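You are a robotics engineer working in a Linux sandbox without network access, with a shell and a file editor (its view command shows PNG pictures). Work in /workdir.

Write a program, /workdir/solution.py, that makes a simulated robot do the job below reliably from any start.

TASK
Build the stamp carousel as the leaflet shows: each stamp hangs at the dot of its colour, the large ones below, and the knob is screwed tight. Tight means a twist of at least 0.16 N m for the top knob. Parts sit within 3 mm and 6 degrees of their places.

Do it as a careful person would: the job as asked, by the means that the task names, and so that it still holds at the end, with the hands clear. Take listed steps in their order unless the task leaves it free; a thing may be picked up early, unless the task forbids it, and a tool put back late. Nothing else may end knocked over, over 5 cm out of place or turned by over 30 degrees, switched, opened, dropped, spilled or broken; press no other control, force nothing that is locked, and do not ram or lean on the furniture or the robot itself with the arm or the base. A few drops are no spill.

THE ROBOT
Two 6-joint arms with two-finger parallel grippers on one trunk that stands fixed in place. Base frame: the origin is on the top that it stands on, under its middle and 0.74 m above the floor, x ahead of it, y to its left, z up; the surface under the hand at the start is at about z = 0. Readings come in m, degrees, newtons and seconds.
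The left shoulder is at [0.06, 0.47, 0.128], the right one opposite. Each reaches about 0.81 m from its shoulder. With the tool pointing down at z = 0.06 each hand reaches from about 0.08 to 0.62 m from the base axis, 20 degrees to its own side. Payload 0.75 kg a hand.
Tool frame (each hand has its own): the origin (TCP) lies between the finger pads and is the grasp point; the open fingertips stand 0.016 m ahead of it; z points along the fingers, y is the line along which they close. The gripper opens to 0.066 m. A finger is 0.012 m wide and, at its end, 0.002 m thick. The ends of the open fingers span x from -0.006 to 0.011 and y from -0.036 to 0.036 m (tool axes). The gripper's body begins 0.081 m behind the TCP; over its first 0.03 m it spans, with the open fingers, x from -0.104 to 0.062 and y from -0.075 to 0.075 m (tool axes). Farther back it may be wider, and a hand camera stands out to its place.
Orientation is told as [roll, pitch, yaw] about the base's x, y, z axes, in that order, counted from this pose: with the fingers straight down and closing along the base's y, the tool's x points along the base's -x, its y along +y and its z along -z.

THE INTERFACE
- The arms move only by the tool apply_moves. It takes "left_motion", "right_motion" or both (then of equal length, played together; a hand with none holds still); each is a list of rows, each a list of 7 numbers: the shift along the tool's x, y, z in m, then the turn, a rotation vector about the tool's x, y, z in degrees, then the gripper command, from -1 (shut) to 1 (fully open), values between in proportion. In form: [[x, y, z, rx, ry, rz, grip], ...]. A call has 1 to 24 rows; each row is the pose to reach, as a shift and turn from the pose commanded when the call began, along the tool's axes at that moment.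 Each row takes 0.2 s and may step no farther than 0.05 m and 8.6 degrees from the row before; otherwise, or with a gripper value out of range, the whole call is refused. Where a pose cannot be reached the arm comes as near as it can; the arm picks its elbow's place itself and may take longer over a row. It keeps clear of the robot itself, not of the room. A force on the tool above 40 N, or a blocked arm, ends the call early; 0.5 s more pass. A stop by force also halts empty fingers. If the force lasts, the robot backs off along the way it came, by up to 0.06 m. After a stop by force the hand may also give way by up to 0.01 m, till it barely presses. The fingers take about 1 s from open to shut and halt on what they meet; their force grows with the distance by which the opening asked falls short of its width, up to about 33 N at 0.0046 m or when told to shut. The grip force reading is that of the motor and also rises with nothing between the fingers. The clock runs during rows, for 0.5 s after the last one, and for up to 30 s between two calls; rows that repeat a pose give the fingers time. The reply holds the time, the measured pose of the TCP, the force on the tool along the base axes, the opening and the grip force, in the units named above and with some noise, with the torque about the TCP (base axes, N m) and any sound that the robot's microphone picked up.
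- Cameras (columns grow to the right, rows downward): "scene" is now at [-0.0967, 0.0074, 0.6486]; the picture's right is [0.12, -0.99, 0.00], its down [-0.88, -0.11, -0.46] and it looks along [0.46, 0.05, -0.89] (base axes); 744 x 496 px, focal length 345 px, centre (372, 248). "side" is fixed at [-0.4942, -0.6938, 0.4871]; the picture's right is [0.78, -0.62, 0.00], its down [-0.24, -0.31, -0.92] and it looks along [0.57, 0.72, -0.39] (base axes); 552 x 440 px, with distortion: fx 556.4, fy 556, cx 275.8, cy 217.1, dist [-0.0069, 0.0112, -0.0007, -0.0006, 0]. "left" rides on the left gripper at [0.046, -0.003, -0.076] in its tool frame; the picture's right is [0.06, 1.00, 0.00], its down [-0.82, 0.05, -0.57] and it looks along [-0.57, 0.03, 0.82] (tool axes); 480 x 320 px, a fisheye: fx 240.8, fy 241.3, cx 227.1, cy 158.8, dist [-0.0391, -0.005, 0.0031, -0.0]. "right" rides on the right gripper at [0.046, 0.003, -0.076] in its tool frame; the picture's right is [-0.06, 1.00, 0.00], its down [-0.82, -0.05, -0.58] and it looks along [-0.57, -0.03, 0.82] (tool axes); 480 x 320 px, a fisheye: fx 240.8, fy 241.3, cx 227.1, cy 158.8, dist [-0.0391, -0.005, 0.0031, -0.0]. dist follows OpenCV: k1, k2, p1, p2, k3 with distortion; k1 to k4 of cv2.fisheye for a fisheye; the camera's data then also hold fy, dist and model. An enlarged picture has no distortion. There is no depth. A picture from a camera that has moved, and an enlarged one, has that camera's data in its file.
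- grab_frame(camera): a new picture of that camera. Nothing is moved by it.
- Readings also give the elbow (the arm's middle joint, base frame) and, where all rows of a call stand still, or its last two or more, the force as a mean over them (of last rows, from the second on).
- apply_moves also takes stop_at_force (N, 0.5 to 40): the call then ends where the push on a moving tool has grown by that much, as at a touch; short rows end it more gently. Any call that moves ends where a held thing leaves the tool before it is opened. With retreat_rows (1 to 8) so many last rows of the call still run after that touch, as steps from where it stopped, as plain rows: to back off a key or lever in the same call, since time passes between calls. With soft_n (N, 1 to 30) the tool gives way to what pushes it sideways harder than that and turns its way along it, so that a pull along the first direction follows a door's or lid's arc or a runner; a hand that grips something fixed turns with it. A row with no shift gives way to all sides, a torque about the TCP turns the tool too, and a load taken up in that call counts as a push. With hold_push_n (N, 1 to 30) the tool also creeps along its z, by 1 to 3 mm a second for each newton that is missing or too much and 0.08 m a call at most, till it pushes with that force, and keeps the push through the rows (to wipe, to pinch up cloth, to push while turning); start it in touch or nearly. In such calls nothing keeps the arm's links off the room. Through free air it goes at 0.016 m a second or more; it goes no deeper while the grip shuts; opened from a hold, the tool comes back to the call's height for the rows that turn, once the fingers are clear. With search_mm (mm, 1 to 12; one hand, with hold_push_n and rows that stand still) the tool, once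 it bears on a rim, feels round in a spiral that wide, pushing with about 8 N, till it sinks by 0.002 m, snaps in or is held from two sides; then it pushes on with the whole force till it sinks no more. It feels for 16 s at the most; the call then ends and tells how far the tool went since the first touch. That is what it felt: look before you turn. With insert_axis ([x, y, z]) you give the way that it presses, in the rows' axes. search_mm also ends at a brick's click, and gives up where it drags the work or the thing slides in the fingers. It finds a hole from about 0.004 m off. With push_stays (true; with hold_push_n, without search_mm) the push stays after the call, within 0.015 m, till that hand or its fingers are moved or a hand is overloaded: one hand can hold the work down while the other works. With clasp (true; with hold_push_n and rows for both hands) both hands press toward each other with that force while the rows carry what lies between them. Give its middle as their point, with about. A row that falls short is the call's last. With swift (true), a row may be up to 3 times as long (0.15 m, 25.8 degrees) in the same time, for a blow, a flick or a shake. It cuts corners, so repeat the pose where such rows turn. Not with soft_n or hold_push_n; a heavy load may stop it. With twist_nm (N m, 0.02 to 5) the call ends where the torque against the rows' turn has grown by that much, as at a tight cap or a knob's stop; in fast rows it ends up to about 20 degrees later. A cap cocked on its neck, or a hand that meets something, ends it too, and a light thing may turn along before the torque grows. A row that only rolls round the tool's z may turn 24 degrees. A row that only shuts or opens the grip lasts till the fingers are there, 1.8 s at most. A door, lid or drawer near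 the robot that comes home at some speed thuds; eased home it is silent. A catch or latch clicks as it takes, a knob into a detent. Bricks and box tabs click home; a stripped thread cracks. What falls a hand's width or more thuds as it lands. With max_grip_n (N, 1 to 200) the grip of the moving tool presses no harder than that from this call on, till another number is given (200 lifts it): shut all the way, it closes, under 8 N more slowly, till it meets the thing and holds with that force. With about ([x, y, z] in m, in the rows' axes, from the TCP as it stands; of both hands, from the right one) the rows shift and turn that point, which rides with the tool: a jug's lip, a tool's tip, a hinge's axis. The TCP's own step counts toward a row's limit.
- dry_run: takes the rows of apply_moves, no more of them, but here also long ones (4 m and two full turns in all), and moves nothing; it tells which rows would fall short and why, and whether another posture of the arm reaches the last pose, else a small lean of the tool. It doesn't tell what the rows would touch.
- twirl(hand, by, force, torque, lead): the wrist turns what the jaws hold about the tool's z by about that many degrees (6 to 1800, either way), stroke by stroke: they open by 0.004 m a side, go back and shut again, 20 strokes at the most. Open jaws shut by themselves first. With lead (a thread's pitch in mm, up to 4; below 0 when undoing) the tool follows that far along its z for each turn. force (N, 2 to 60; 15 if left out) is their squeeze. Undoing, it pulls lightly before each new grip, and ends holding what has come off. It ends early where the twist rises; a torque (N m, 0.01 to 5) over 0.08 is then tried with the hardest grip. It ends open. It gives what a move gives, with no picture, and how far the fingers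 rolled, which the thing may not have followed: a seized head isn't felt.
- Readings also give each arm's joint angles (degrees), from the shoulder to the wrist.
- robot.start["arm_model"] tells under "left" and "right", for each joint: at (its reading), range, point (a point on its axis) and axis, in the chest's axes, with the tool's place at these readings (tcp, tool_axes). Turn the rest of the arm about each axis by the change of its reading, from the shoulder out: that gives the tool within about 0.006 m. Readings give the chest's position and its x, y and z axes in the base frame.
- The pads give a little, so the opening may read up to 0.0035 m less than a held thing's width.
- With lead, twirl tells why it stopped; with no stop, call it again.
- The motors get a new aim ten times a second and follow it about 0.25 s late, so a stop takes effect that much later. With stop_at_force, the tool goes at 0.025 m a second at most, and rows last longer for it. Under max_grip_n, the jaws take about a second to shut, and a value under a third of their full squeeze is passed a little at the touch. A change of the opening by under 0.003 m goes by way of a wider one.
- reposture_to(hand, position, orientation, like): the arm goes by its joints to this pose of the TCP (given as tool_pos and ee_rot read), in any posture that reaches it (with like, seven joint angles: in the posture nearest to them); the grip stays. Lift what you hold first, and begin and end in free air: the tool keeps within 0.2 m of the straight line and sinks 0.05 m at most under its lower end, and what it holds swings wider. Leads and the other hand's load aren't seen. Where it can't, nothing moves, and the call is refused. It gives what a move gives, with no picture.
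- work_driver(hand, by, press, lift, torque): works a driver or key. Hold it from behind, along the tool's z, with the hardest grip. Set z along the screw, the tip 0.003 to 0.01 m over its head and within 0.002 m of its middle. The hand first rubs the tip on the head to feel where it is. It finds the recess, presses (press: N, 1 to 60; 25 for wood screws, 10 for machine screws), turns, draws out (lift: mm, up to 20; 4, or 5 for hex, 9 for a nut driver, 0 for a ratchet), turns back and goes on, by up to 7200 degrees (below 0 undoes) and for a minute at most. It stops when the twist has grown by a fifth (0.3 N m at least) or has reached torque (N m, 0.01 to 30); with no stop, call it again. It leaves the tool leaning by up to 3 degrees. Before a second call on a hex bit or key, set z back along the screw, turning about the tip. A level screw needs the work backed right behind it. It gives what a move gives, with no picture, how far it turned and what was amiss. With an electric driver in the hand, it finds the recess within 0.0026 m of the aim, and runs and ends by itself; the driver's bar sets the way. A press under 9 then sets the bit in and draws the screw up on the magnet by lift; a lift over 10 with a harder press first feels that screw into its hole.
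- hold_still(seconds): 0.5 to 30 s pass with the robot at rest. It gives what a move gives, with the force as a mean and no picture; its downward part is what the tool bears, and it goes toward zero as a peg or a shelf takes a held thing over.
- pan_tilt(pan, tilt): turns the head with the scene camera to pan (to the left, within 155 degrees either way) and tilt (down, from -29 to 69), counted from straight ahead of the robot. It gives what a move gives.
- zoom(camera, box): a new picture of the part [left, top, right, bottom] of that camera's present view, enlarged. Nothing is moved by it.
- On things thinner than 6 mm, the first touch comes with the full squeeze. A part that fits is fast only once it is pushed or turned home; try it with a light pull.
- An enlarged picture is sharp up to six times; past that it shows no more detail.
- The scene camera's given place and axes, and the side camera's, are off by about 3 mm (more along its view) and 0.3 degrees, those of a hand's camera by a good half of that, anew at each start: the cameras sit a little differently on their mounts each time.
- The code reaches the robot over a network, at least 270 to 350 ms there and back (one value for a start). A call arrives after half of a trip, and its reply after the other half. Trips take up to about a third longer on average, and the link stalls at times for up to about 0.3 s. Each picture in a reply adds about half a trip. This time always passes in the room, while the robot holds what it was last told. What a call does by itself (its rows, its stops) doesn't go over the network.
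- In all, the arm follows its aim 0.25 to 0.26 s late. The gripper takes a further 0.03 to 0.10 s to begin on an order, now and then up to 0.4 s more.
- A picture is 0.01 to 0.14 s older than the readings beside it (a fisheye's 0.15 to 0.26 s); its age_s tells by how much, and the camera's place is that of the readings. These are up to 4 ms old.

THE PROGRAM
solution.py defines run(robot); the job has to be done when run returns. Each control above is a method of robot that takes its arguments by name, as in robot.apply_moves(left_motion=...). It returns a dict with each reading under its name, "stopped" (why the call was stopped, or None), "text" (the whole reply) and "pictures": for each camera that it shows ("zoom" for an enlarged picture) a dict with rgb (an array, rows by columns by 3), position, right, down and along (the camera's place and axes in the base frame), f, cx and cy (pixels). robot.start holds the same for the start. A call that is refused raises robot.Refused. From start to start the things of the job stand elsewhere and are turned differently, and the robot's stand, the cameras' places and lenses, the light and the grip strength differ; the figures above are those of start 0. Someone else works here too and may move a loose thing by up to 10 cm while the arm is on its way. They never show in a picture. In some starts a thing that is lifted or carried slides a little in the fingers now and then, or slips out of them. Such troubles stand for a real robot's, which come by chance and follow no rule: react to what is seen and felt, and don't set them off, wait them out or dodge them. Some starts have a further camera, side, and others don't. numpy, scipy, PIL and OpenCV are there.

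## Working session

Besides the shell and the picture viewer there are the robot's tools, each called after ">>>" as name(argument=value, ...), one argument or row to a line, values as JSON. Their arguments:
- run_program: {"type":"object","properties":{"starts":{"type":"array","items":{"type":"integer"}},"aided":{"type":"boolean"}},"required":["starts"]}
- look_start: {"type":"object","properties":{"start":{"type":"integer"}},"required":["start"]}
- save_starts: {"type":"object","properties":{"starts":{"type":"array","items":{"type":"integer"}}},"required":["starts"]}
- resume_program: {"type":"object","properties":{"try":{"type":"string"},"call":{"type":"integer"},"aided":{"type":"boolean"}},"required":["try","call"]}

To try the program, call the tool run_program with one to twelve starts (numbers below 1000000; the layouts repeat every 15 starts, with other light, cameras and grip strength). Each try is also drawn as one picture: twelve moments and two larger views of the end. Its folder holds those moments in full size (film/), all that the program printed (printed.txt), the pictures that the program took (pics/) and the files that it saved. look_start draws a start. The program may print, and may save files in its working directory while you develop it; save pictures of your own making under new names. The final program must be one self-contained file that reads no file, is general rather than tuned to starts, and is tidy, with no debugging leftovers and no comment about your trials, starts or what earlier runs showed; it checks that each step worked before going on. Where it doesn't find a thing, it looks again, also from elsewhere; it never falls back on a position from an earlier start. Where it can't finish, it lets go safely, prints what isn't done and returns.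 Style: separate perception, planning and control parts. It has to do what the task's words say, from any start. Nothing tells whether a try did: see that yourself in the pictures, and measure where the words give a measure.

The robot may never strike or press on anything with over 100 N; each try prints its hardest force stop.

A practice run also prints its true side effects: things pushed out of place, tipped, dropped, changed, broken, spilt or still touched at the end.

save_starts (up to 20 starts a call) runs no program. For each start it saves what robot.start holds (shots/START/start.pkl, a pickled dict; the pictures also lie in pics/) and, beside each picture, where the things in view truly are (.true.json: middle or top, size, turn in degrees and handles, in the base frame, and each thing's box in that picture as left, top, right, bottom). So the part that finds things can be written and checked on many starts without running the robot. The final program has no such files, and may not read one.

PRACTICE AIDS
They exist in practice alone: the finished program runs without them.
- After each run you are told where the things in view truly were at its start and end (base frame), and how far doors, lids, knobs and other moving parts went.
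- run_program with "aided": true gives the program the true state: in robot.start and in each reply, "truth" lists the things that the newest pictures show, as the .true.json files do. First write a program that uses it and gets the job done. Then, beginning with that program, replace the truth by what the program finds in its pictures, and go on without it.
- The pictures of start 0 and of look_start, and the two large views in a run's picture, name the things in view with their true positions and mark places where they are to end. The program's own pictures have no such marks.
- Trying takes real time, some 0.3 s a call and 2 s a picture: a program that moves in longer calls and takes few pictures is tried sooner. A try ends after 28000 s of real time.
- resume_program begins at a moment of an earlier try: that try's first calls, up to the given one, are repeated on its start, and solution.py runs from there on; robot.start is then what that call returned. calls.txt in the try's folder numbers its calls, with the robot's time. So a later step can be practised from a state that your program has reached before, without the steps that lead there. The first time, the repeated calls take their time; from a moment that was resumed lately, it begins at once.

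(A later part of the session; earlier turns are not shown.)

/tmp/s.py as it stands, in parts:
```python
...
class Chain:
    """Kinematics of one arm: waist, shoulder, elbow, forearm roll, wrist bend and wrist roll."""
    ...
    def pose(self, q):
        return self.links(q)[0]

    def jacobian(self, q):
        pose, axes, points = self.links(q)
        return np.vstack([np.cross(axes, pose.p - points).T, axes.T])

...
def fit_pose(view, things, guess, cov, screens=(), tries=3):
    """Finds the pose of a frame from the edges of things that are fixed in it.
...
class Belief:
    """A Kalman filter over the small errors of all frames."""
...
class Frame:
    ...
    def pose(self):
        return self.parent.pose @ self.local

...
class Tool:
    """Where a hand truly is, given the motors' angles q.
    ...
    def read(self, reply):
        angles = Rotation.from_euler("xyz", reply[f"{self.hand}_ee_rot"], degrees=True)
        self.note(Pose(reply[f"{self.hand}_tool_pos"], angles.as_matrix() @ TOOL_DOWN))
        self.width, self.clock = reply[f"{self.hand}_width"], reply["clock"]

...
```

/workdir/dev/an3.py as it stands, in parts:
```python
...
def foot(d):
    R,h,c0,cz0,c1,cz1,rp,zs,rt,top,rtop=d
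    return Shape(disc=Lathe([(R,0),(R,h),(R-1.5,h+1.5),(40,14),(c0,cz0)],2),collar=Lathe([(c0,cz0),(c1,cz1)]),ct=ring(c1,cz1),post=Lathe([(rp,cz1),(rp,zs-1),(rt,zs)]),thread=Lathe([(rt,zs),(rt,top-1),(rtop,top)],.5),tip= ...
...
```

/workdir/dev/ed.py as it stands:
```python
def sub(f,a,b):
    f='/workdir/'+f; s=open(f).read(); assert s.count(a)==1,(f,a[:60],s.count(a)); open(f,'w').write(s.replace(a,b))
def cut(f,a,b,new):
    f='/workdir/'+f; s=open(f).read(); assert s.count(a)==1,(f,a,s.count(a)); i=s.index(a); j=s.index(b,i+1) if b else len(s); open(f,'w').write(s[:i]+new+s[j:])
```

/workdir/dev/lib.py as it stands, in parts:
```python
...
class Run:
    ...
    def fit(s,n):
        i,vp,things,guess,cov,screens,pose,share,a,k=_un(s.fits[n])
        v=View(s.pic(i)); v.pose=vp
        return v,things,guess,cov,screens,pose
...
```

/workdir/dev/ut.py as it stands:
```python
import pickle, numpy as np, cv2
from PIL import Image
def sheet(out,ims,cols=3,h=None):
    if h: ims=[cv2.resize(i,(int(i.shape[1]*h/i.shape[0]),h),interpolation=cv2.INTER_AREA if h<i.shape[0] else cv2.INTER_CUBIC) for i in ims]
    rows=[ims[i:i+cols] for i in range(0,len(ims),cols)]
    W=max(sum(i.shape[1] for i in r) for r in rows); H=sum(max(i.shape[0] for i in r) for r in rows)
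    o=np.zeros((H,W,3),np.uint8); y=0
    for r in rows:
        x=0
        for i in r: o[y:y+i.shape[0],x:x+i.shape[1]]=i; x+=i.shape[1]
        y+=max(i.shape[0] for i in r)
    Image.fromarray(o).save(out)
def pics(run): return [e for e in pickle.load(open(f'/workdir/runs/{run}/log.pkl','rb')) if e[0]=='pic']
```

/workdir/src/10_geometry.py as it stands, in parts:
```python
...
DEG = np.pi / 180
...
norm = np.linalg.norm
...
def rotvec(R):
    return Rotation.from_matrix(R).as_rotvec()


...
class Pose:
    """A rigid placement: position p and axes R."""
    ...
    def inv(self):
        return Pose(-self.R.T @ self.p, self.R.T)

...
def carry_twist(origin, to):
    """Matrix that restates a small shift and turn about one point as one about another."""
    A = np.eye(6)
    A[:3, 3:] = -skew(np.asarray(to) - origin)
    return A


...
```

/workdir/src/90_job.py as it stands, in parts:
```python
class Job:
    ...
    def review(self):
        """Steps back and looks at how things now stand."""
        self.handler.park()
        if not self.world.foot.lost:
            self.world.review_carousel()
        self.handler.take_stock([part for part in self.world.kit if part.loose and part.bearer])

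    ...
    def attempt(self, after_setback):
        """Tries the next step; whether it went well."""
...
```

View /workdir/pics/a.png

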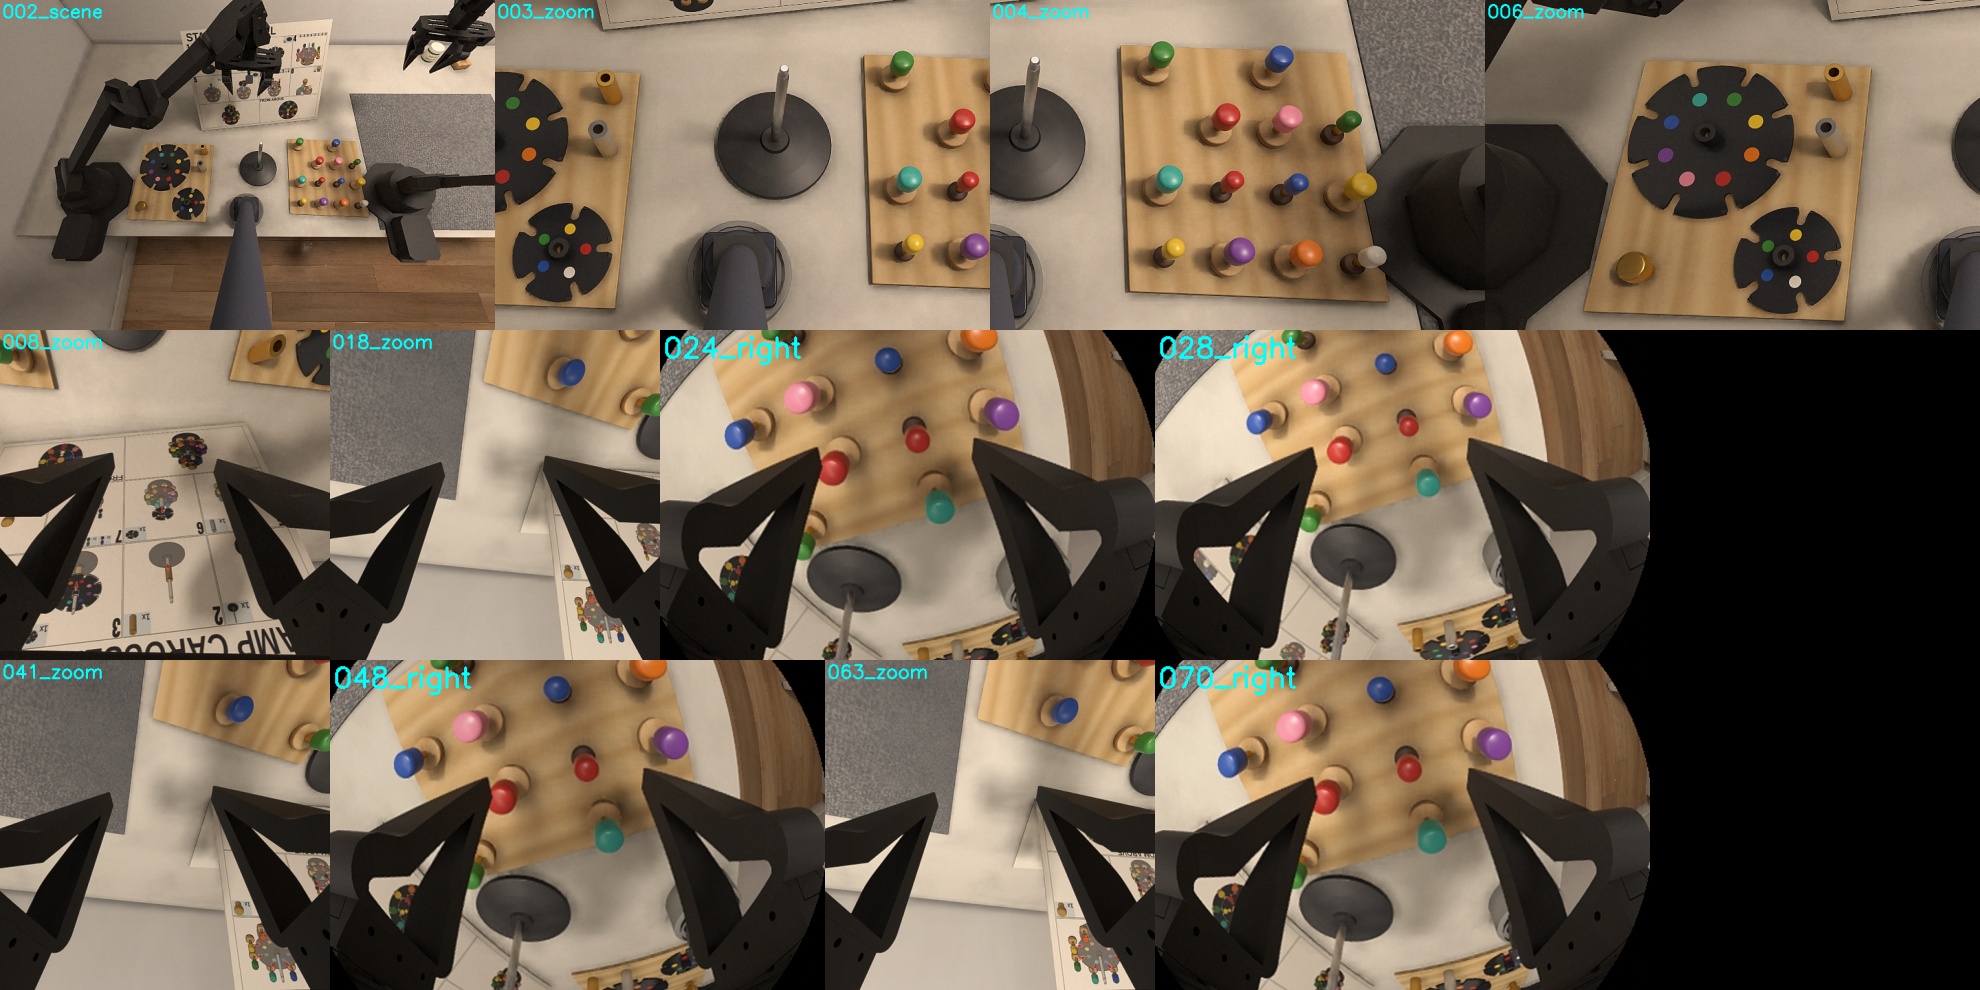

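```bash
cd /workdir && ls dev/e*.py && for f in dev/e*.py; do [ $f != dev/ed.py ] && echo "$f: $(head -c 200 $f | tr '\n' ' ')"; done; sed -n 130,230p src/40_views.py; sed -n 60,164p src/45_belief.py; grep -l "does not see" runs/*/printed.txt
```

```text
dev/e1.py
dev/e10.py
dev/e11.py
dev/e12.py
dev/e13.py
dev/e14.py
dev/e15.py
dev/e16.py
dev/e17.py
dev/e18.py
dev/e2.py
dev/e3.py
dev/e4.py
dev/e5.py
dev/e6.py
dev/e7.py
dev/e8.py
dev/e9.py
dev/ed.py
dev/e1.py: def run(robot):     np.set_printoptions(suppress=True,linewidth=200)     L=Arm(robot,'left'); R=Arm(robot,'right')     r=R.cmd(); print(r['text'])     R.go([0.2,-0.25,0.2],lean(-38,0))     zoom_at(rob
dev/e10.py:   def experiment(job):     for hand,sg in (('right',1),('left',-1)):         A=job.handler.arms[hand]; A.resync(); sh=flat(A.chain.shoulder); A.grip(.032)         skin=hand_shape(.032).skin         fo
dev/e11.py:   def experiment(job):     t=Tightener(job.handler); arm,knob=t.arm,t.knob     axes = leaning(bearing(knob.handle - arm.chain.shoulder), 0)     arm.open_for(KNOB.grip_width * MM)     arm.travel(t.roun
dev/e12.py:   def experiment(job):     H=job.handler; w=job.world; H.survey(); H.park()     for part,hand,sg in ((w.knob,'left',1),(w.small_wheel.stamps[0],'right',-1)):         H.arms[hand].travel(Pose([.005,sg*
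dev/e13.py:   def experiment(job):     H=job.handler; w=job.world; H.park(); R=_S['robot']; res=[]     for kind,hand,sg,z in ((KNOB,'left',1,.031),(SMALL_STAMP,'right',-1,.0515)):         arm=H.arms[hand]        
dev/e14.py:   def experiment(job):     w=job.world     def radii(tag):         v=w.overhead.view(w.small_wheel.skin,0.03); T=_S['robot'].truth         def pos(t):             b=np.array([x for k,x in t.items() if
dev/e15.py:   def experiment(job):     m=World.measure_creep     def f(w,wheel): m(w,wheel); wheel.crept|=set(wheel.stamps)     World.measure_creep=f     job.run() 
dev/e16.py:   def experiment(job):     rng=np.random.default_rng(int(np.asarray(_S['robot'].start['left_wrist_force']).dot([1e3,1e4,1e5])+_S['robot'].start['left_tool_pos'][0]*1e7)%2**31)     fate={p.name:(chance
dev/e17.py:   def experiment(job):     todo=[w for w in job.world.wheels if not w.fitted][0]     job.MOST_IDLE_STEPS=4     job.__class__.steps_left=lambda s,f=job.__class__.steps_left: (x for x in f(s) if not tod
dev/e18.py:   def experiment(job):     rng=np.random.default_rng(int(np.asarray(_S['robot'].start['left_wrist_force']).dot([1e3,1e4,1e5])+_S['robot'].start['left_tool_pos'][0]*1e7)%2**31)     fate={p.name:(rng.ra
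dev/e2.py: def dither(A,K,amps,db):     q,_=K.ik(A.cp,A.cR,np.radians(A.q)[JJ]); rows=[]     for a in amps:         p,R,_=K.fk(q+a*np.radians(db))         rows.append([float(x) for x in [*(A.cR.T@(p-A.cp)),*np.d
dev/e3.py: def hz(robot,A,X,half,tag=None):     c=robot.start['pictures'][A.hand]     h=A.hand; p0=np.array(robot.start[h+'_tool_pos']); Rt=rot_of(robot.start[h+'_ee_rot'])     cp=Rt.T@(c['position']-p0); cR=Rt.
dev/e4.py: def run(robot):     rng=np.random.default_rng(2)     L=Arm(robot,'left'); R=Arm(robot,'right')     for A in (L,R):         for g in (1,0,-0.4,-0.8,1):             A.cmd(g=g,hold=2); pic(robot,A.hand,[
dev/e5.py: def truth(robot,name):     return [(t['centre'],t['yaw'],t['tilt'],t['foot_top_z']) for t in robot.truth if t['name']==name] def side(robot,X,m=0.05,cam='side'):     v=View(robot.start['pictures'][cam
dev/e6.py:   import re def run(robot):     A=Arm(robot,'right')     A.opening=.036     A.glide([Pose([.1,-.27,.14],leaning(80*DEG,0))],.03); A.resync()     def probe(z,lean,yaw=0,az=90):         R=leaning((az+ya
dev/e7.py:   def experiment(job):     W=job.world; L,R=job.arms; K=W.knob; rb=job.robot     job.park(R); job.take(L,K); at=job.over_post(L,K)     def tq(s): log(s,'q6 %.1f cmd %.1f'%(L.tool.q[5]/DEG,L.chain.join
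dev/e8.py:   def experiment(job):     rng=np.random.default_rng(int(np.asarray(_S['robot'].start['left_wrist_force']).dot([1e3,1e4,1e5])+_S['robot'].start['left_tool_pos'][0]*1e7)%2**31)     fate={p.name:(rng.ra
dev/e9.py:   def experiment(job):     ok=False     for _ in range(9):         ok=job.attempt(not ok)         if len(job.inspected)==2: break CAP=1300 
        lanes = [sample(view.tones, across + k * self.ways[:, None]) for k in (-1.3, 0, 1.3)]
        mean = sum(lanes) / 3
        slope = norm(mean[:, 2:] - mean[:, :-2], axis=2) / 2
        askew = norm(lanes[2] - lanes[0], axis=2)[:, 2:-2] / 2.6
        left, mid, right = slope[:, :-2], slope[:, 1:-1], slope[:, 2:]
        bend = np.maximum(2 * mid - left - right, 1e-6)
        place = steps[2:-2] + np.clip(0.5 * (right - left) / bend, -0.5, 0.5)
        crest = (mid >= left) & (mid >= right) & (askew < 0.5 * mid + 0.1)
        sure = crest * mid ** 2 / (mid ** 2 + 0.7) * bend / (bend + 0.15)
        best = np.argmax(sure * mid ** 0.25 * np.exp(-(place / reach) ** 2), axis=1)
        rows = np.arange(len(best))
        return place[rows, best], sure[rows, best]


class Fit:
    """A pose found from edges: its covariance, and the share of the outline that was seen."""

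    def __init__(self, guess, cov, outline, step=(0,) * 6, info=None, hits=()):
        self.guess, self.step, self.pose = guess, np.array(step), guess.moved(np.array(step))
        self.cov, self.info, self.outline, self.hits = cov, info, outline, hits
        self.support = float(np.sum(hits))
        self.share = self.support / len(hits) if self.support else 0.0


def pixel_slopes(view, points, origin):
    """How the pixels of points move with a shift and a turn about origin: (n, 2, 6)."""
    base = view.project(points)
    by_shift = np.stack([(view.project(points + 1e-5 * e) - base) / 1e-5 for e in np.eye(3)], 2)
    return np.concatenate([by_shift, np.cross((points - origin)[:, None], by_shift)], 2)


def fit_pose(view, things, guess, cov, screens=(), tries=3):
    """Finds the pose of a frame from the edges of things that are fixed in it.

    guess and cov are what is known beforehand; things are placed in that frame, screens outside.
    """
    prior = np.linalg.inv(cov)

    def outline_at(step):
        pose = guess.moved(step)
        return Outline(view, [(shape, pose @ local) for shape, local in things], screens)

    def refine(step, reach):
        while len(outline := outline_at(step)) >= 10:
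            offset, sure = outline.offsets(view, reach)
            rows = np.einsum("ni,nij->nj", outline.normals,
                             pixel_slopes(view, outline.points, guess.p + step[:3]))
            change = np.zeros(6)
            for width in (0.7 * reach, 0.45 * reach, 0.3 * reach, 0.3 * reach):
                miss = offset - rows @ change
                weight = sure / (1 + (miss / width) ** 2) ** 2
                weighted = rows.T * weight / max(1, weight.sum() / 25) / (0.4 * reach) ** 2
                info = weighted @ rows
                change += np.linalg.solve(info + prior, weighted @ miss - prior @ (step + change))
            step = step + change
            if reach <= 2:
                hits = (np.abs(offset - rows @ change) < 1.3) * np.minimum(1, 2 * sure)
                return Fit(guess, np.linalg.inv(info + prior), outline, step, info, hits)
            reach = max(2, reach * 0.72)
        return Fit(guess, cov, outline)

    outline = outline_at(np.zeros(6))
    if len(outline) < 10:
        return Fit(guess, cov, outline)

    # The doubt splits into a shift of the whole outline and warps of it. All shifts are tried,
    # at several amounts of the largest warp.
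    slopes = pixel_slopes(view, outline.points, guess.p)
    whole = slopes.mean(0)
    doubt = whole @ cov @ whole.T + np.eye(2)
    gain = cov @ whole.T @ np.linalg.inv(doubt)
    root = np.linalg.cholesky(cov - gain @ whole @ cov)
    rows = np.einsum("ni,nij->nj", outline.normals, slopes)
    _, warps, ways = np.linalg.svd(rows @ root / np.sqrt(len(rows)), full_matrices=False)
    count = min(int(warps[0] / 2), 6)
    warp = norm([warps[0] / (count + 1), *warps[1:]])
    reach, blur = min(3 * np.sqrt(norm(doubt, 2)), 160), np.clip(0.7 * warp, 1.5, 4)
    field = cv2.GaussianBlur(view.ridges, (0, 0), blur)
    starts = []
    for k in range(-count, count + 1):
        step = root @ ways[0] * 2.5 * k / (count + 0.5)
        starts += [(score * (1 - step @ prior @ step / 100), step + gain @ shift)
                   for score, shift in outline_at(step).best_shifts(field, reach, blur, tries)]
    starts.sort(key=lambda start: -start[0])
    fits = [refine(step, np.clip(3 * warp, 5, 16)) for score, step in starts[:tries + count // 2]
            if score >= 0.7 * starts[0][0]]
    return max(fits, key=lambda fit: fit.support / (1 + fit.step @ prior @ fit.step / 100))


def box_round(view, points, margin, aspect):
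    """The box of a whole picture that shows points with margin metres round them."""
    points = np.atleast_2d(points)
    pixels = view.project(points) + 0.5
    pad = margin * view.focal[0] / norm(points - view.pose.p, axis=1, keepdims=True)
    low, high = (np.clip(p, 0, view.size) for p in ((pixels - pad).min(0), (pixels + pad).max(0)))
    half = np.array([aspect, 1]) * np.clip(((high - low) / [aspect, 1]).max() / 2,
                                           view.size[1] / 12, view.size[1] / 2)
    middle = np.clip((low + high) / 2, half, view.size - half)
    return [int(round(x)) for x in (*(middle - half), *(middle + half))]


        return slopes

    def absorb(self, step):
        self.local = self.local.moved(step)

    def loosen(self, cov):
        """Adds doubt, given in the base's axes."""
        back = turn_twist(self.parent.pose.R.T)
        self.belief.cov[self.span, self.span] += back @ cov @ back.T

    def place(self, parent, local, cov):
        """Starts afresh at a pose."""
        self.parent, self.local = parent, local
        self.belief.cov[self.span] = self.belief.cov[:, self.span] = 0
        self.loosen(cov)

    def attach(self, parent):
        """Stays where it is, and moves with another parent from now on."""
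        pose = self.pose
        change = np.eye(len(self.belief.cov))
        change[self.span] = turn_twist(parent.pose.R.T) @ (self.slopes(pose.p)
                                                           - parent.slopes(pose.p))
        self.belief.cov = change @ self.belief.cov @ change.T
        self.parent, self.local = parent, parent.pose.inv() @ pose


class Tool:
    """Where a hand truly is, given the motors' angles q.

    Its errors: six joint offsets, and a passing one (play in the gears) that fades as it travels.
    """

    PASSING = spread(0.8, 0.25)

    def __init__(self, belief, start, hand):
        self.belief, self.hand, self.chain = belief, hand, Chain(start, hand)
        self.offsets, self.passing = np.zeros((2, 6))
        doubt = np.diag((np.array([0.8, 0.8, 0.8, 2, 2, 2.5]) * DEG) ** 2)
        self.span = belief.enrol(self, block_diag(doubt, self.PASSING))
        self.reading = self.q = self.width = self.clock = None
        self.barred = []
        self.read(start)

    def read(self, reply):
        angles = Rotation.from_euler("xyz", reply[f"{self.hand}_ee_rot"], degrees=True)
        self.note(Pose(reply[f"{self.hand}_tool_pos"], angles.as_matrix() @ TOOL_DOWN))
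        self.width, self.clock = reply[f"{self.hand}_width"], reply["clock"]

    def note(self, reading):
        step = (self.reading or reading).step_to(reading)
        self.reading, self.q = reading, self.chain.joints(reading)
        kept = np.exp(-(norm(step[:3]) + 0.1 * norm(step[3:]) + 3 * MM) / 0.08)
        span, cov = slice(self.span.start + 6, self.span.stop), self.belief.cov
        self.passing *= kept
        cov[span] *= kept
        cov[:, span] *= kept
        cov[span, span] += (1 - kept ** 2) * self.PASSING

    @property
    def pose(self):
        return self.pose_at(self.q)

    def pose_at(self, q):
        return self.chain.pose(q + self.offsets).moved(self.passing)

    def joints(self, pose):
        return self.chain.joints(pose.moved(-self.passing)) - self.offsets

    def slopes(self, origin):
        slopes = np.zeros((6, len(self.belief.cov)))
        slopes[:, self.span] = np.c_[self.chain.jacobian(self.q + self.offsets), np.eye(6)]
        return carry_twist(self.pose.p, origin) @ slopes

    def absorb(self, step):
        self.offsets += step[:6]
        self.passing += step[6:]


class Camera(Frame):
    """A camera on the head or on a hand, which sits a little differently from what is told."""

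    def __init__(self, robot, name, carrier, cov):
        self.robot, self.name = robot, name
        self.lens = View(robot.start["pictures"][name], self)
        self.told_mount = carrier.reading.inv() @ self.lens.pose
        super().__init__(carrier, self.told_mount, cov)
        pixels = self.lens.rgb[::4, ::4].reshape(-1, 3)
        pixels = pixels[pixels.max(1) < 250]
        self.white = np.median(pixels[pixels.min(1) >= np.percentile(pixels.min(1), 85)], axis=0)

    def view(self, points=None, margin=0.0):
        """A new picture; with points, one enlarged to show them and margin metres round them."""
        if points is None:
            picture = self.robot.grab_frame(camera=self.name)["pictures"][self.name]
        else:
            self.lens.pose = self.pose
            aspect = self.lens.size[0] / self.lens.size[1] if self.lens.fisheye is None else 1
            box = box_round(self.lens, points, margin, aspect)
            picture = self.robot.zoom(camera=self.name, box=box)["pictures"]["zoom"]
        view = View(picture, self)
        self.parent.note(view.pose @ self.told_mount.inv())
        view.pose = self.pose
        return view


runs/015_start2/printed.txt
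runs/046_start96/printed.txt
```

```bash
cd /workdir && cat > dev/e19.py <<'E'


def experiment(job):
    ok=True
    for _ in range(3):
        ok=job.attempt(not ok)
        if job.handler.stamp_arm: break
    job.review()
    print({h:(t.offsets/DEG).round(1).tolist() for h,t in job.world.tools.items()}, job.world.foot.pose.p.round(3))
E
./mk dev/e19.py; sed -n 1,129p src/40_views.py; cat dev/hook.py | head -120
```

```text
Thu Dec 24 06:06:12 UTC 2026
# =============================================================================
# Perception: pictures, and fitting shapes to their edges
# =============================================================================


class View:
    """A picture with its lens, and the camera's pose (x right, y down, z ahead)."""

    def __init__(self, picture, camera=None):
        self.camera = camera
        self.rgb = np.ascontiguousarray(picture["rgb"], np.uint8)
        self.size = np.array(self.rgb.shape[1::-1])
        self.focal = np.array([picture["f"], picture.get("fy", picture["f"])])
        self.centre = np.array([picture["cx"], picture["cy"]])
        self.fisheye = picture["dist"] if picture.get("model") == "fisheye" else None
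        axes = np.c_[picture["right"], picture["down"], picture["along"]]
        self.pose = Pose(picture["position"], Rotation.from_matrix(axes).as_matrix())
        self._tones = self._ridges = None

    def project(self, points):
        """Array coordinates (column, row) of points."""
        q = (np.asarray(points) - self.pose.p) @ self.pose.R
        if self.fisheye is None:
            plane = q[..., :2] / np.maximum(q[..., 2:], 1e-4)
        else:
            angle = np.arctan2(norm(q[..., :2], axis=-1, keepdims=True), q[..., 2:])
            plane = unit(q[..., :2]) * angle * np.polyval([*self.fisheye[::-1], 1], angle ** 2)
        return plane * self.focal + self.centre - 0.5

    def shows(self, pixels, border=3):
        return ((pixels > border) & (pixels < self.size - 1 - border)).all(-1)

    def paint(self, rim, centre):
        """The median colour somewhat inside the points of a rim, against the camera's white."""
        pixels = self.project(centre + 0.7 * (rim - centre))
        return np.median(sample(self.rgb, pixels), axis=0) / self.camera.white

    @property
    def tones(self):
        """The picture in Lab, with colour weighted up against shading."""
        if self._tones is None:
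            lab = cv2.cvtColor(self.rgb.astype(np.float32) / 255, cv2.COLOR_RGB2Lab)
            self._tones = cv2.GaussianBlur(lab * np.float32([1, 1.4, 1.4]), (0, 0), 0.8)
        return self._tones

    @property
    def ridges(self):
        """Thin edges as a field of doubled angles, of nearly equal weight, weak or strong."""
        if self._ridges is None:
            soft = cv2.GaussianBlur(self.tones, (0, 0), 0.8)
            gx, gy = (cv2.Sobel(soft, cv2.CV_32F, *d, scale=1 / 8) for d in ((1, 0), (0, 1)))
            xx, xy, yy = (gx * gx).sum(2), (gx * gy).sum(2), (gy * gy).sum(2)
            power = xx + yy
            angle = 0.5 * np.arctan2(2 * xy, xx - yy)
            u, v = np.meshgrid(*(np.arange(n, dtype=np.float32) for n in self.size))
            beside = [cv2.remap(power, u + k * np.cos(angle), v + k * np.sin(angle),
                                cv2.INTER_LINEAR) for k in (-1, 1, -3, 3)]
            crest = (power >= beside[0]) & (power >= beside[1])
            weight = crest / (power + beside[2] + beside[3] + 0.4)
            self._ridges = np.dstack([(xx - yy) * weight, 2 * xy * weight]).astype(np.float32)
        return self._ridges


def sample(image, pixels):
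    """Image values at an array of (column, row) positions."""
    pixels = np.asarray(pixels, np.float32)
    grid = pixels.reshape(len(pixels), -1, 2)
    values = cv2.remap(image, grid, None, cv2.INTER_LINEAR, borderMode=cv2.BORDER_REPLICATE)
    return values.reshape(pixels.shape[:-1] + image.shape[2:])


def colour_gap(seen, name):
    """How unlike a named paint a colour is, allowing for shade and for some sheen."""
    seen, paint = ((c - np.mean(c)) / max(np.max(c), 0.05) for c in (seen, np.array(PAINTS[name])))
    strength = np.clip(seen @ paint / max(paint @ paint, 1e-9), 0.7, 1.15)
    return norm(seen - strength * paint)


class Outline:
    """The edges that things should show in a view: points, pixels and normals in the picture.

    Things and screens are (shape, pose); screens only hide.
    """

    def __init__(self, view, things, screens=()):
        points, ways, names, owners = [], [], [], []
        for k, (shape, pose) in enumerate(things):
            p, w, n = shape.edges(pose.inv()(view.pose.p))
            points.append(pose(p))
            ways.append(w @ pose.R.T)
            names.append(n)
            owners.append(np.full(len(p), k))
        points, ways, owners = np.vstack(points), np.vstack(ways), np.concatenate(owners)
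        keep = np.flatnonzero(view.shows(view.project(points)))
        for k, (shape, pose) in enumerate([*things, *screens]):
            others = keep[owners[keep] != k]
            if len(others):
                back = pose.inv()
                keep = np.setdiff1d(keep, others[shape.hides(back(points[others]),
                                                             back(view.pose.p))])
        self.points, self.owners = points[keep], owners[keep]
        self.names = np.concatenate(names)[keep]
        self.pixels = view.project(self.points)
        self.ways = unit(view.project(self.points + 1e-4 * ways[keep]) - self.pixels)
        self.normals = self.ways[:, ::-1] * [-1, 1]

    def __len__(self):
        return len(self.points)

    def best_shifts(self, field, reach, blur, count):
        """(score, shift in pixels) of the shifts that lay this outline best on a field of edges."""
        stride = max(1, int(blur * 0.8))
        n = int(reach / stride) + 1
        pad = n * stride
        field = cv2.copyMakeBorder(field, pad, pad, pad, pad, cv2.BORDER_CONSTANT)
        score = np.zeros((2 * n + 1, 2 * n + 1), np.float32)
        chosen = np.linspace(0, len(self) - 1, min(len(self), 300)).astype(int)
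        for (u, v), (nx, ny) in zip(np.rint(self.pixels[chosen]).astype(int), self.normals[chosen]):
            window = field[v:v + 2 * pad + 1:stride, u:u + 2 * pad + 1:stride]
            score += np.maximum(window @ np.float32([nx * nx - ny * ny, 2 * nx * ny]), 0)
        shifts = np.dstack(np.meshgrid(*[np.arange(-n, n + 1) * stride] * 2))
        score *= np.maximum(1 - 0.2 * (norm(shifts, axis=2) / pad) ** 2, 0)
        peaks = score >= cv2.dilate(score, np.ones((5, 5)))
        return [(score[peaks][k], shifts[peaks][k]) for k in np.argsort(-score[peaks])[:count]]

    def offsets(self, view, reach):
        """For each point the distance along its normal to the likeliest edge, and its weight."""
        steps = np.arange(-int(reach) - 3, int(reach) + 4)
        across = self.pixels[:, None] + steps[:, None] * self.normals[:, None]


# ---- development hooks
import pickle as _pk, os as _os, time as _time, traceback as _tb, io as _io, base64 as _b64, zlib as _zl
np.set_printoptions(suppress=True,linewidth=200,precision=2)
_S={'n':0,'call':0,'clock':0}
def _rec(*x):
    with open('rec.pkl','ab') as f: _pk.dump(_plain(x),f)
_NAMES={id(v.shape):k for k,v in list(globals().items()) if isinstance(v,Kind)}
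_NAMES.update({id(s):'MAST%d'%k for k,(s,p) in enumerate(MAST)})
_NAMES[id(PEG)]='PEG'
_hs=hand_shape
def hand_shape(w):
    s=_hs(w); s._w=w; return s
def _plain(x):
    if isinstance(x,Pose): return {'_':'Pose','p':x.p,'R':x.R}
    if isinstance(x,Shape): return {'_':'Shape','w':x._w} if hasattr(x,'_w') else {'_':'Shape','n':_NAMES.get(id(x))}
    if isinstance(x,Fingers): return {'_':'Fingers','w':x.sides[0][2,1]*2e-3}
    if isinstance(x,(list,tuple)): return type(x)(_plain(y) for y in x)
    if isinstance(x,dict): return {k:_plain(v) for k,v in x.items()}
    return x
def log(*a):
    with open('log.txt','a') as f: print('[%d %.0fs]'%(_S['call'],_S['clock']),*a,file=f)
def P(p): return '%s tilt %.1f yaw %.1f'%(np.round(p.p*1e3,1),p.tilt/DEG,p.yaw/DEG)
def TR(part):
    T=[t for t in (_S['robot'].truth or []) if part.kind.name in t['name']]
    if not T: return ''
    t=min(T,key=lambda t:norm(t['centre']-part.middle)); d=(part.middle-t['centre'])*1e3
    return 'err %s true tilt %s'%(np.round(d,1),t['tilt']) if norm(d)<25 else 'no truth'
_vi=View.__init__
def _vinit(self,picture,camera=None):
    _vi(self,picture,camera); self._id=picture.get('_id')
View.__init__=_vinit
_fit=fit_pose
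def fit_pose(view,things,guess,cov,screens=(),*a,**k):
    t=_time.process_time(); f=_fit(view,things,guess,cov,screens,*a,**k); _S['n']+=1
    _rec('fit',_S['n'],getattr(view,'_id',None),view.pose,list(things),guess,cov,list(screens),f.pose,f.share,a,k)
    s=f.step
    if k.get('tries')!=1: log('      fit',_S['n'],view.camera.name,_NAMES.get(id(things[0][0]),'?'),len(things),'share %.2f n %d'%(f.share,f.support),np.round(s[:3]*1e3,1),np.round(s[3:]/DEG,1),'chi %.0f'%(s@np.linalg.solve(cov,s)),'%.1fs'%(_time.process_time()-t))
    f._n=_S['n']; return f
class _Robot:
    def __init__(s,r):
        s._r=r; s.start=r.start; s.Refused=r.Refused; s.truth=r.start.get('truth'); _S['robot']=s
        for k,p in r.start.get('pictures',{}).items(): p['_id']='s'+k
        _rec('start',dict(r.start))
    def __getattr__(s,name):
        def f(**kw):
            assert _S['clock']<globals().get('CAP',2200), 'dev cap'
            try: r=getattr(s._r,name)(**kw)
            except s.Refused as e: log('REFUSED',name,e); raise
            _S['call']+=1; _S['clock']=r.get('clock',_S['clock']); s.last=r
            if r.get('truth'): s.truth=r['truth']
            for p in r.get('pictures',{}).values():
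                p['_id']=_S['call']; q=dict(p); q['rgb']=cv2.imencode('.jpg',np.asarray(p['rgb']),[1,96,cv2.IMWRITE_JPEG_SAMPLING_FACTOR,cv2.IMWRITE_JPEG_SAMPLING_FACTOR_444])[1].tobytes(); _rec('pic',_S['call'],kw,q)
            _rec('call',_S['call'],name,kw,{k:v for k,v in r.items() if k!='pictures' and 'of its own' not in k})
            odd=[l for l in r['text'].split('\n') if not l.startswith(('clock','left_','right_','chest','head pan','stops so far','hardest','every row')) and 'joints allow' not in l and 'of its own' not in l and l.strip()]
            if odd and name not in('grab_frame','zoom'): log('  >>',name,' | '.join(odd)[:600])
            return r
        return f
_send=Arm.send
def _send2(self,commands,**o):
    q0=self.tool.q
    try: _send(self,commands,**o)
    finally:
        F=_S['robot'].last.get(self.hand+'_wrist_force')
        _rec('move',_S['call'],self.hand,q0,self.chain.joints(commands[-1]),self.tool.q,self.in_step and not o,self.chain.loads(self.tool.q),self.pose,F,self.tool.width)
Arm.send=_send2
def _wrap(cls,name,after=None,before=None):
    if not hasattr(cls,name): return
    g=getattr(cls,name)
    def f(self,*a,**k):
        if before: before(self,*a,**k)
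        c=_S['call']; t=_time.process_time(); r=g(self,*a,**k); _S['dc']=_S['call']-c; _S['dt']=_time.process_time()-t
        if after: after(r,self,*a,**k)
        return r
    setattr(cls,name,f)
def _st(A): return 'F %s w %.1f'%(_S['robot'].last.get(A.hand+'_wrist_force'),A.tool.width*1e3)+(' load %s %s'%(P(A.load.pose),TR(A.load)) if A.load else '')
_wrap(Arm,'settle',lambda r,A,pose,point,*a,**k: _S['dc'] and log('    settle',_S['dc'],np.round((A.pose(point)-pose(point))*1e3,1),'trim',A.trim/DEG))
_wrap(Arm,'glide',lambda r,A,*p,**k: log('    glide miss',np.round((A.pose.p-p[-1].p)*1e3,1),_st(A)))
_wrap(Arm,'travel',lambda r,A,p,**k: log('    travel',A.hand,np.round(p.p*1e3),'miss',np.round((A.pose.p-p.p)*1e3,1),'q',np.round(A.tool.q/DEG),_st(A)))
_wrap(Arm,'grip',lambda r,A,*a,**k: log('    grip',a,_S['robot'].last.get(A.hand+'_grasp_force'),_st(A)))
def _route(r,p,goal):
    Q=[p.tool.q,*r]; log('    route',[np.round(p.tool.pose_at(q).p*1e3).tolist() for q in r[:2]],'worst',[round(float(p.costs(joint_steps(p.chain,a,b,.011,6*DEG)).max()),1) for a,b in zip(Q,Q[1:])],'%.1fs'%_S['dt'])
_wrap(Planner,'route',_route)
_wrap(World,'enter',lambda r,W,v,part,fit,cov: log('  found',part.name,'fit',fit._n,'%.2f'%W.merit(v,part,fit),P(part.pose),TR(part)))
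def _sighted(r,W,v,*parts,**k):
    p=parts[0]
    if len(parts)>1: log('    offsets',v.camera.name,getattr(v.camera.parent,'offsets',np.zeros(1))/DEG)
    elif not r: log('    UNSEEN',p.name,v.camera.name)
    elif isinstance(p.parent,Wheel):
        d=p.local(UP*HEAD_BOTTOM)-UP*HEAD_BOTTOM-p.parent.hook(p); s=p.parent.slot(p); log('    hung',p.name,v.camera.name,'rad/tan/z',np.round(np.array([d@s,d@np.cross(UP,s),d[2]])*1e3,1),'tilt %.1f'%(p.local.tilt/DEG),TR(p))
    elif p.held: log('    held',p.name,v.camera.name,np.round((p.local(UP*p.kind.grip_height*MM)-p.kind.pad)*1e3,1),np.round(p.local.axis[:2]/DEG,1),TR(p))
    else: log('    seen',p.name,v.camera.name,P(p.pose),TR(p))
_wrap(World,'sight',_sighted)
class _Pk(_pk.Pickler):
    def persistent_id(s,x):
        if isinstance(x,_Robot): return 'robot'
        if x is _S['robot'].Refused: return "_S['robot'].Refused"
        if isinstance(x,type) and globals().get(x.__name__) is x and x.__module__==Pose.__module__: return x.__name__
        if isinstance(x,Kind): return _NAMES[id(x.shape)]
        if isinstance(x,Shape): n=_NAMES[id(x)]; return n if n=='PEG' else 'MAST[%s][0]'%n[4:] if n[:4]=='MAST' else n+'.shape'
        if isinstance(x,Plate): return ('LARGE' if x.slots==8 else 'SMALL')+'_WHEEL.shape.pieces["plate"]'
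        if isinstance(x,np.ndarray) and x.ndim==3: return 'None'
class _Un(_pk.Unpickler):
    def persistent_load(s,x): return _S['robot'] if x=='robot' else eval(x)
def _snap(name):
    def f(job,*a,**k):
        b=_io.BytesIO(); _Pk(b).dump(job); _rec('state',_S['call'],_zl.compress(b.getvalue())); log('==',name,*[getattr(x,'name',getattr(x,'hand',x)) for x in a])
    return f
for _n in ('thread','hang_next','inspect','start_knob','recover','tighten','finish'): _wrap(Job,_n,before=_snap(_n))
for _n in ('orient','take','set_down','look_closer','spot_from'): _wrap(Handler,_n,before=lambda s,*a,_n=_n,**k: log('  --',_n,*[getattr(x,'name',getattr(x,'hand','')) for x in a]))
_wrap(Arm,'roll',lambda r,A,d: log('    roll %.0f twist %.2f'%(d,A.twist),[(t['centre'][:2],t['yaw']) for t in (_S['robot'].truth or [])[:1]]))
_wrap(World,'lose',lambda r,W,p: log('  LOSE',p.name,P(p.pose),TR(p)))
def _sb(self,m): Exception.__init__(self,m); log('SETBACK',m)
Setback.__init__=_sb
_M=[]
_wrap(World,'match',lambda r,W,v,p,*a,**k: _M.append('%s:%d %.2f/%d'%(''.join(w[:2] for w in p.name.split()[:2]),r._n,r.share,r.support)))
_wrap(World,'unseen',lambda r,W,p: log('    stock',*_M),lambda *a: _M.clear())
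def _patch(job,R):
    job.troubles=(Setback,R.Refused,ValueError); job.__dict__.setdefault('measured',[])
```

>>> run_program(
  starts=[96],
  aided=true,
)

```text
start 96: the program ran to its end; ended at 52 s after 26 calls; force stops 0; side effects: none; picture: runs/047_start96/film.png
truly, at the start (base frame, m): carousel foot middle [0.145, -0.037, 0.09], turned -83.0 degrees; short sleeve middle [0.199, 0.141, 0.032], turned -92.0 degrees; large wheel middle [0.147, 0.269, 0.018], turned -67.0 degrees; large stamp middle [0.154, -0.229, 0.035], turned -92.0 degrees; large stamp middle [0.022, -0.283, 0.035], turned -92.0 degrees; large stamp middle [0.085, -0.344, 0.035], turned -92.0 degrees; large stamp middle [0.221, -0.173, 0.035], turned -92.0 degrees; large stamp middle [0.091, -0.168, 0.035], turned -92.0 degrees; large stamp middle [0.217, -0.29, 0.035], turned -92.0 degrees; large stamp middle [0.024, -0.224, 0.035], turned -92.0 degrees; large stamp middle [0.152, -0.287, 0.035], turned -92.0 degrees; long sleeve middle [0.137, 0.141, 0.037], turned -92.0 degrees; small wheel middle [0.026, 0.178, 0.018], turned -67.0 degrees; small stamp middle [0.02, -0.341, 0.035], turned -92.0 degrees; small stamp middle [0.089, -0.227, 0.035], turned -92.0 degrees; small stamp middle [0.026, -0.166, 0.035], turned -92.0 degrees
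truly, at the end (base frame, m): carousel foot middle [0.145, -0.037, 0.09], turned -83.0 degrees; short sleeve middle [0.199, 0.141, 0.032], turned -92.0 degrees; large wheel middle [0.147, 0.269, 0.018], turned -67.0 degrees; large stamp middle [0.154, -0.229, 0.035], turned -92.0 degrees; large stamp middle [0.022, -0.283, 0.035], turned -92.0 degrees; large stamp middle [0.085, -0.344, 0.035], turned -92.0 degrees; large stamp middle [0.221, -0.173, 0.035], turned -92.0 degrees; large stamp middle [0.091, -0.168, 0.035], turned -92.0 degrees; large stamp middle [0.217, -0.29, 0.035], turned -92.0 degrees; large stamp middle [0.024, -0.224, 0.035], turned -92.0 degrees; large stamp middle [0.152, -0.287, 0.035], turned -92.0 degrees; long sleeve middle [0.137, 0.141, 0.037], turned -92.0 degrees; small wheel middle [0.026, 0.178, 0.018], turned -67.0 degrees; small stamp middle [0.02, -0.341, 0.035], turned -92.0 degrees; small stamp middle [0.089, -0.227, 0.035], turned -92.0 degrees; small stamp middle [0.026, -0.166, 0.035], turned -92.0 degrees
{'left': [0.5, 0.1, 0.4, 0.9, 2.5, 0.2], 'right': [-0.4, -0.2, -0.0, 1.3, 0.2, 7.7]} [ 0.14 -0.04  0.  ]
```

```bash
cd /workdir && grep -n "fit \|offsets\|orient" runs/047_start96/log.txt | grep -v found | cut -c1-170; python3 - <<'E'
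import glob,re,numpy as np
np.set_printoptions(suppress=True,linewidth=200,precision=2)
O={}
for f in sorted(glob.glob('/workdir/runs/*/log.txt')):
    s=open(f).read(); st=f.split('/')[-2]
    for m in re.finditer(r'offsets (left|right) \[(.*?)\]',s):
        v=np.array(m[2].split(),float)
        if len(v)==6: O.setdefault((st.split('_')[1],m[1]),v)
    P=[np.array(m[1].split(),float) for m in re.finditer(r'(?:seen|found) foot .*?\[(.*?)\]',s)]
    if P:
        d=np.linalg.norm((np.array(P)-P[0])[:,:2],axis=1)
        if d.max()>12: print(st,d.max().round(),np.argmax(d>12),len(d))
A=np.array(list(O.values())); print(len(A),A.std(0),A.mean(0),np.sort(abs(A),0)[-6:])
E
```

```text
20:[5 1s]   -- orient left
21:[6 1s]       fit 56 left ? 1 share 0.94 n 139 [ 0.   0.3 -3.3] [-0.   0.1 -0. ] chi 3 0.1s
26:[13 32s]       fit 57 left SHORT_SLEEVE 5 share 0.93 n 1089 [ -4.2 -19.    2.4] [-3.   0.2  0.1] chi 2 0.3s
27:[13 32s]     offsets left [0.32 0.09 0.35 0.77 2.46 0.16]
28:[13 32s]   -- orient right
29:[14 32s]       fit 58 right ? 1 share 1.00 n 148 [ 1.2  0.9 -2.5] [-0.   0.   0.1] chi 2 0.1s
34:[19 40s]       fit 59 right LARGE_STAMP 13 share 0.31 n 394 [6.  8.1 1.7] [ 0.8 -0.7  5.4] chi 5 1.3s
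35:[19 40s]     offsets right [0. 0. 0. 0. 0. 0.]
38:[22 45s]       fit 60 right LARGE_STAMP 13 share 0.77 n 1055 [ 8.   0.4 -1. ] [-0.  -0.1  8.4] chi 11 1.4s
39:[22 45s]     offsets right [-0.41 -0.2   0.    1.23  0.22  7.73]
42:[25 50s]       fit 61 scene FOOT 1 share 0.90 n 395 [0.8 0.2 1. ] [-0.1 -0.   0. ] chi 2 0.2s
030_start70 14.0 7 17
043_start18 31.0 11 12
170 [0.39 0.2  0.17 1.43 1.22 2.57] [ 0.   -0.12 -0.05  0.28  0.29  0.21] [[0.79 0.53 0.35 3.31 2.65 6.3 ]
 [0.86 0.56 0.35 3.37 3.04 6.53]
 [0.93 0.57 0.37 3.45 3.06 7.27]
 [1.04 0.58 0.41 3.67 3.26 7.36]
 [1.04 0.58 0.45 3.83 3.72 7.37]
 [1.11 0.66 0.46 3.88 3.86 7.6 ]]
```

```bash
cd /workdir && sed -n 22,25p runs/047_start96/log.txt | cut -c1-170; grep "LOSE" runs/021_*/log.txt runs/029_*/log.txt runs/030_*/log.txt runs/042_*/log.txt | cut -c1-150; cat runs/*/printed.txt | grep Setback | sed 's/\(red\|orange\|yellow\|green\|teal\|blue\|purple\|pink\|white\) //' | sort | uniq -c | sort -rn | head -20; ls runs | cut -d_ -f1 | uniq -c | tr '\n' ' '
```

```text
[6 1s]     route [[336.0, -447.0, 251.0], [287.0, -364.0, 180.0]] worst [0.0, 0.0, 0.0] 0.4s
[8 24s]     travel right [ 287. -364.  180.] miss [2.8 0.1 4.2] q [ 25. -20. 119.  -0.  80.  -0.] F [5.9, 2.0, 1.7] w 66.1
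[9 25s]     route [[266.0, 39.0, 237.0], [98.0, 238.0, 135.0]] worst [13.1, 0.0, 0.0] 0.3s
[11 30s]     travel left [ 98. 238. 135.] miss [ 0.9 -1.3  4.7] q [-81. -16. 125.   0.  78.  -1.] F [1.8, -4.2, 0.3] w 66.1
runs/021_start49/log.txt:[118 191s]   LOSE blue large stamp [ 193.4 -274.6    8. ] tilt 0.0 yaw -0.0 
runs/021_start50/log.txt:[149 242s]   LOSE purple large stamp [  27.4 -211.2    8. ] tilt 0.0 yaw 0.0 
runs/029_start51/log.txt:[117 193s]   LOSE pink large stamp [ 150.4 -286.2    8. ] tilt 0.0 yaw -0.0 
runs/029_start51/log.txt:[442 698s]   LOSE knob [  5.5 313.1   8.2] tilt 0.0 yaw 0.0 
runs/029_start54/log.txt:[140 224s]   LOSE pink large stamp [ 143.  -286.7    8. ] tilt 0.0 yaw -0.0 
runs/029_start56/log.txt:[230 348s]   LOSE pink large stamp [ 140.7 -275.     8. ] tilt 0.0 yaw -0.0 
runs/029_start58/log.txt:[70 114s]   LOSE large wheel [161.5 151.3 180.8] tilt 0.3 yaw 23.3 
runs/029_start58/log.txt:[160 247s]   LOSE purple large stamp [   7.8 -227.8    8. ] tilt 0.0 yaw -0.0 
runs/029_start58/log.txt:[335 504s]   LOSE small wheel [ 90.2  78.6 168.3] tilt 0.4 yaw 72.0 
runs/029_start59/log.txt:[158 256s]   LOSE teal large stamp [  77.6 -166.9    8. ] tilt 0.0 yaw 0.0 
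runs/030_start67/log.txt:[131 206s]   LOSE pink large stamp [ 145.5 -264.7    8. ] tilt 0.0 yaw -0.0 no truth
runs/030_start71/log.txt:[303 466s]   LOSE small wheel [ 88.5  72.3 129.5] tilt 0.6 yaw 76.6 no truth
runs/042_start81/log.txt:[169 259s]   LOSE red large stamp [ 150.8 -227.4    8. ] tilt 0.0 yaw -0.0 
runs/042_start84/log.txt:[70 111s]   LOSE large wheel [144.8 289.4  33.8] tilt 0.3 yaw 35.7 
     47 Setback: the large stamp slipped out of the right hand
     30 Setback: the small wheel slipped out of the left hand
     30 Setback: the large wheel slipped out of the left hand
     26 Setback: the large wheel is nowhere to be seen
     25 Setback: there is no way to take the small stamp
     18 Setback: the small stamp slipped out of the right hand
     16 Setback: the small wheel is nowhere to be seen
     15 Setback: the large stamp is nowhere to be seen
     13 Setback: the small wheel is not where it was
     11 Setback: there is no way to take the large stamp
     11 Setback: the long sleeve is not where it was
     10 Setback: the large stamp is not where it was
      7 Setback: the left arm finds no way
      6 Setback: the short sleeve slipped out of the left hand
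      5 Setback: min() iterable argument is empty
      4 Setback: the right arm finds no way
      3 Setback: the small stamp is nowhere to be seen
      3 Setback: the small stamp does not hang right
      3 Setback: the short sleeve slipped out of the right hand
      3 Setback: the long sleeve slipped out of the left hand
      1 002       1 003       3 004       1 005       6 006       1 007      12 008       1 009       2 010       3 011       1 012       1 013       1 014       3 015       9 016       6 017       1 018      10 019       1 020      10 021       1 022       1 023       1 024       1 025       1 026       1 027      10 028      12 029      10 030       1 031       4 032      12 033       1 034       1 035       1 036       1 037       1 038       1 039       1 040       1 041      12 042      10 043      10 044       1 045      12 046       1 047 
```

```bash
cd /workdir/dev && cat > t39.py <<'E'
from lib import *
from multiprocessing import Pool
import os,time
cv2.setNumThreads(1)
PRI={'now':[.8,.8,.8,2,2,2.5],'r4':[.8,.8,.8,2,2,4],'r5':[.8,.8,.8,2,2,5],'r5s':[.6,.4,.4,2,2,5],'big':[.8,.6,.6,3,3,7]}
def one(name):
    R=Run(name); rng=np.random.default_rng(hash(name)%1000); out=[]
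    L=open(R.dir+'/log.txt').read()
    for m in re.finditer(r'\[(\d+) \d+s\] +fit (\d+) (left|right) [A-Z_]+ (5|13) share (0\.[6-9]\d)',L):
        call,n,hand=int(m[1]),int(m[2]),m[3]
        v,things,guess,cov,screens,pose=R.fit(n); ch=Chain(R.start,hand)
        rep=R.calls[max(k for k in R.calls if k<call and 'left_tool_pos' in R.calls[k][2])][2]
        t=Tool(Belief(),R.start,hand); t.read(rep); q=t.q; T=ch.pose(q)
        J=carry_twist(T.p,guess.p)@ch.jacobian(q)
        for _ in range(3):
            off=rng.normal(size=6)*[.6,.3,.3,2.2,1.8,0]*DEG; off[5]=rng.uniform(5,12)*rng.choice([-1,1])*DEG
            g=T@ch.pose(q+off).inv()@pose
            th=[(s,Pose(R=g.R)@p) for s,p in things]; res=[]
            for k,p in PRI.items():
                c=cov+J@np.diag((np.array(p)*DEG)**2-(np.array(PRI['now'])*DEG)**2)@J.T
                f=fit_pose(v,th,Pose(g.p),c,screens)
                ok=norm(f.pose.p-pose.p)<.003 and norm(rotvec(f.pose.R@g.R@pose.R.T))<2*DEG
                res.append(1 if f.share>=.45 and ok else -1 if f.share>=.45 else 0)
            out.append((hand=='right',abs(off[5])/DEG,*res))
    return out
t=time.time()
with Pool(os.cpu_count()) as P: A=np.array(sum(P.map(one,[os.path.basename(d) for d in sorted(glob.glob('/workdir/runs/042_*'))]),[]))
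print(list(PRI),time.time()-t)
for h in (0,1):
    for lo,hi in ((5,8),(8,12)):
        B=A[(A[:,0]==h)&(A[:,1]>lo)&(A[:,1]<hi)]; print(h,lo,hi,len(B),(B[:,2:]==1).sum(0),(B[:,2:]==-1).sum(0))
E
nproc; OMP_NUM_THREADS=1 python3 t39.py
```

```text
2
['now', 'r4', 'r5', 'r5s', 'big'] 139.78010487556458
0 5 8 14 [14 14 14 14 14] [0 0 0 0 0]
0 8 12 22 [ 5 22 22 22 22] [0 0 0 0 0]
1 5 8 12 [11 12 12 12 12] [0 0 0 0 0]
1 8 12 21 [ 7 21 21 21 21] [0 0 0 0 0]
```

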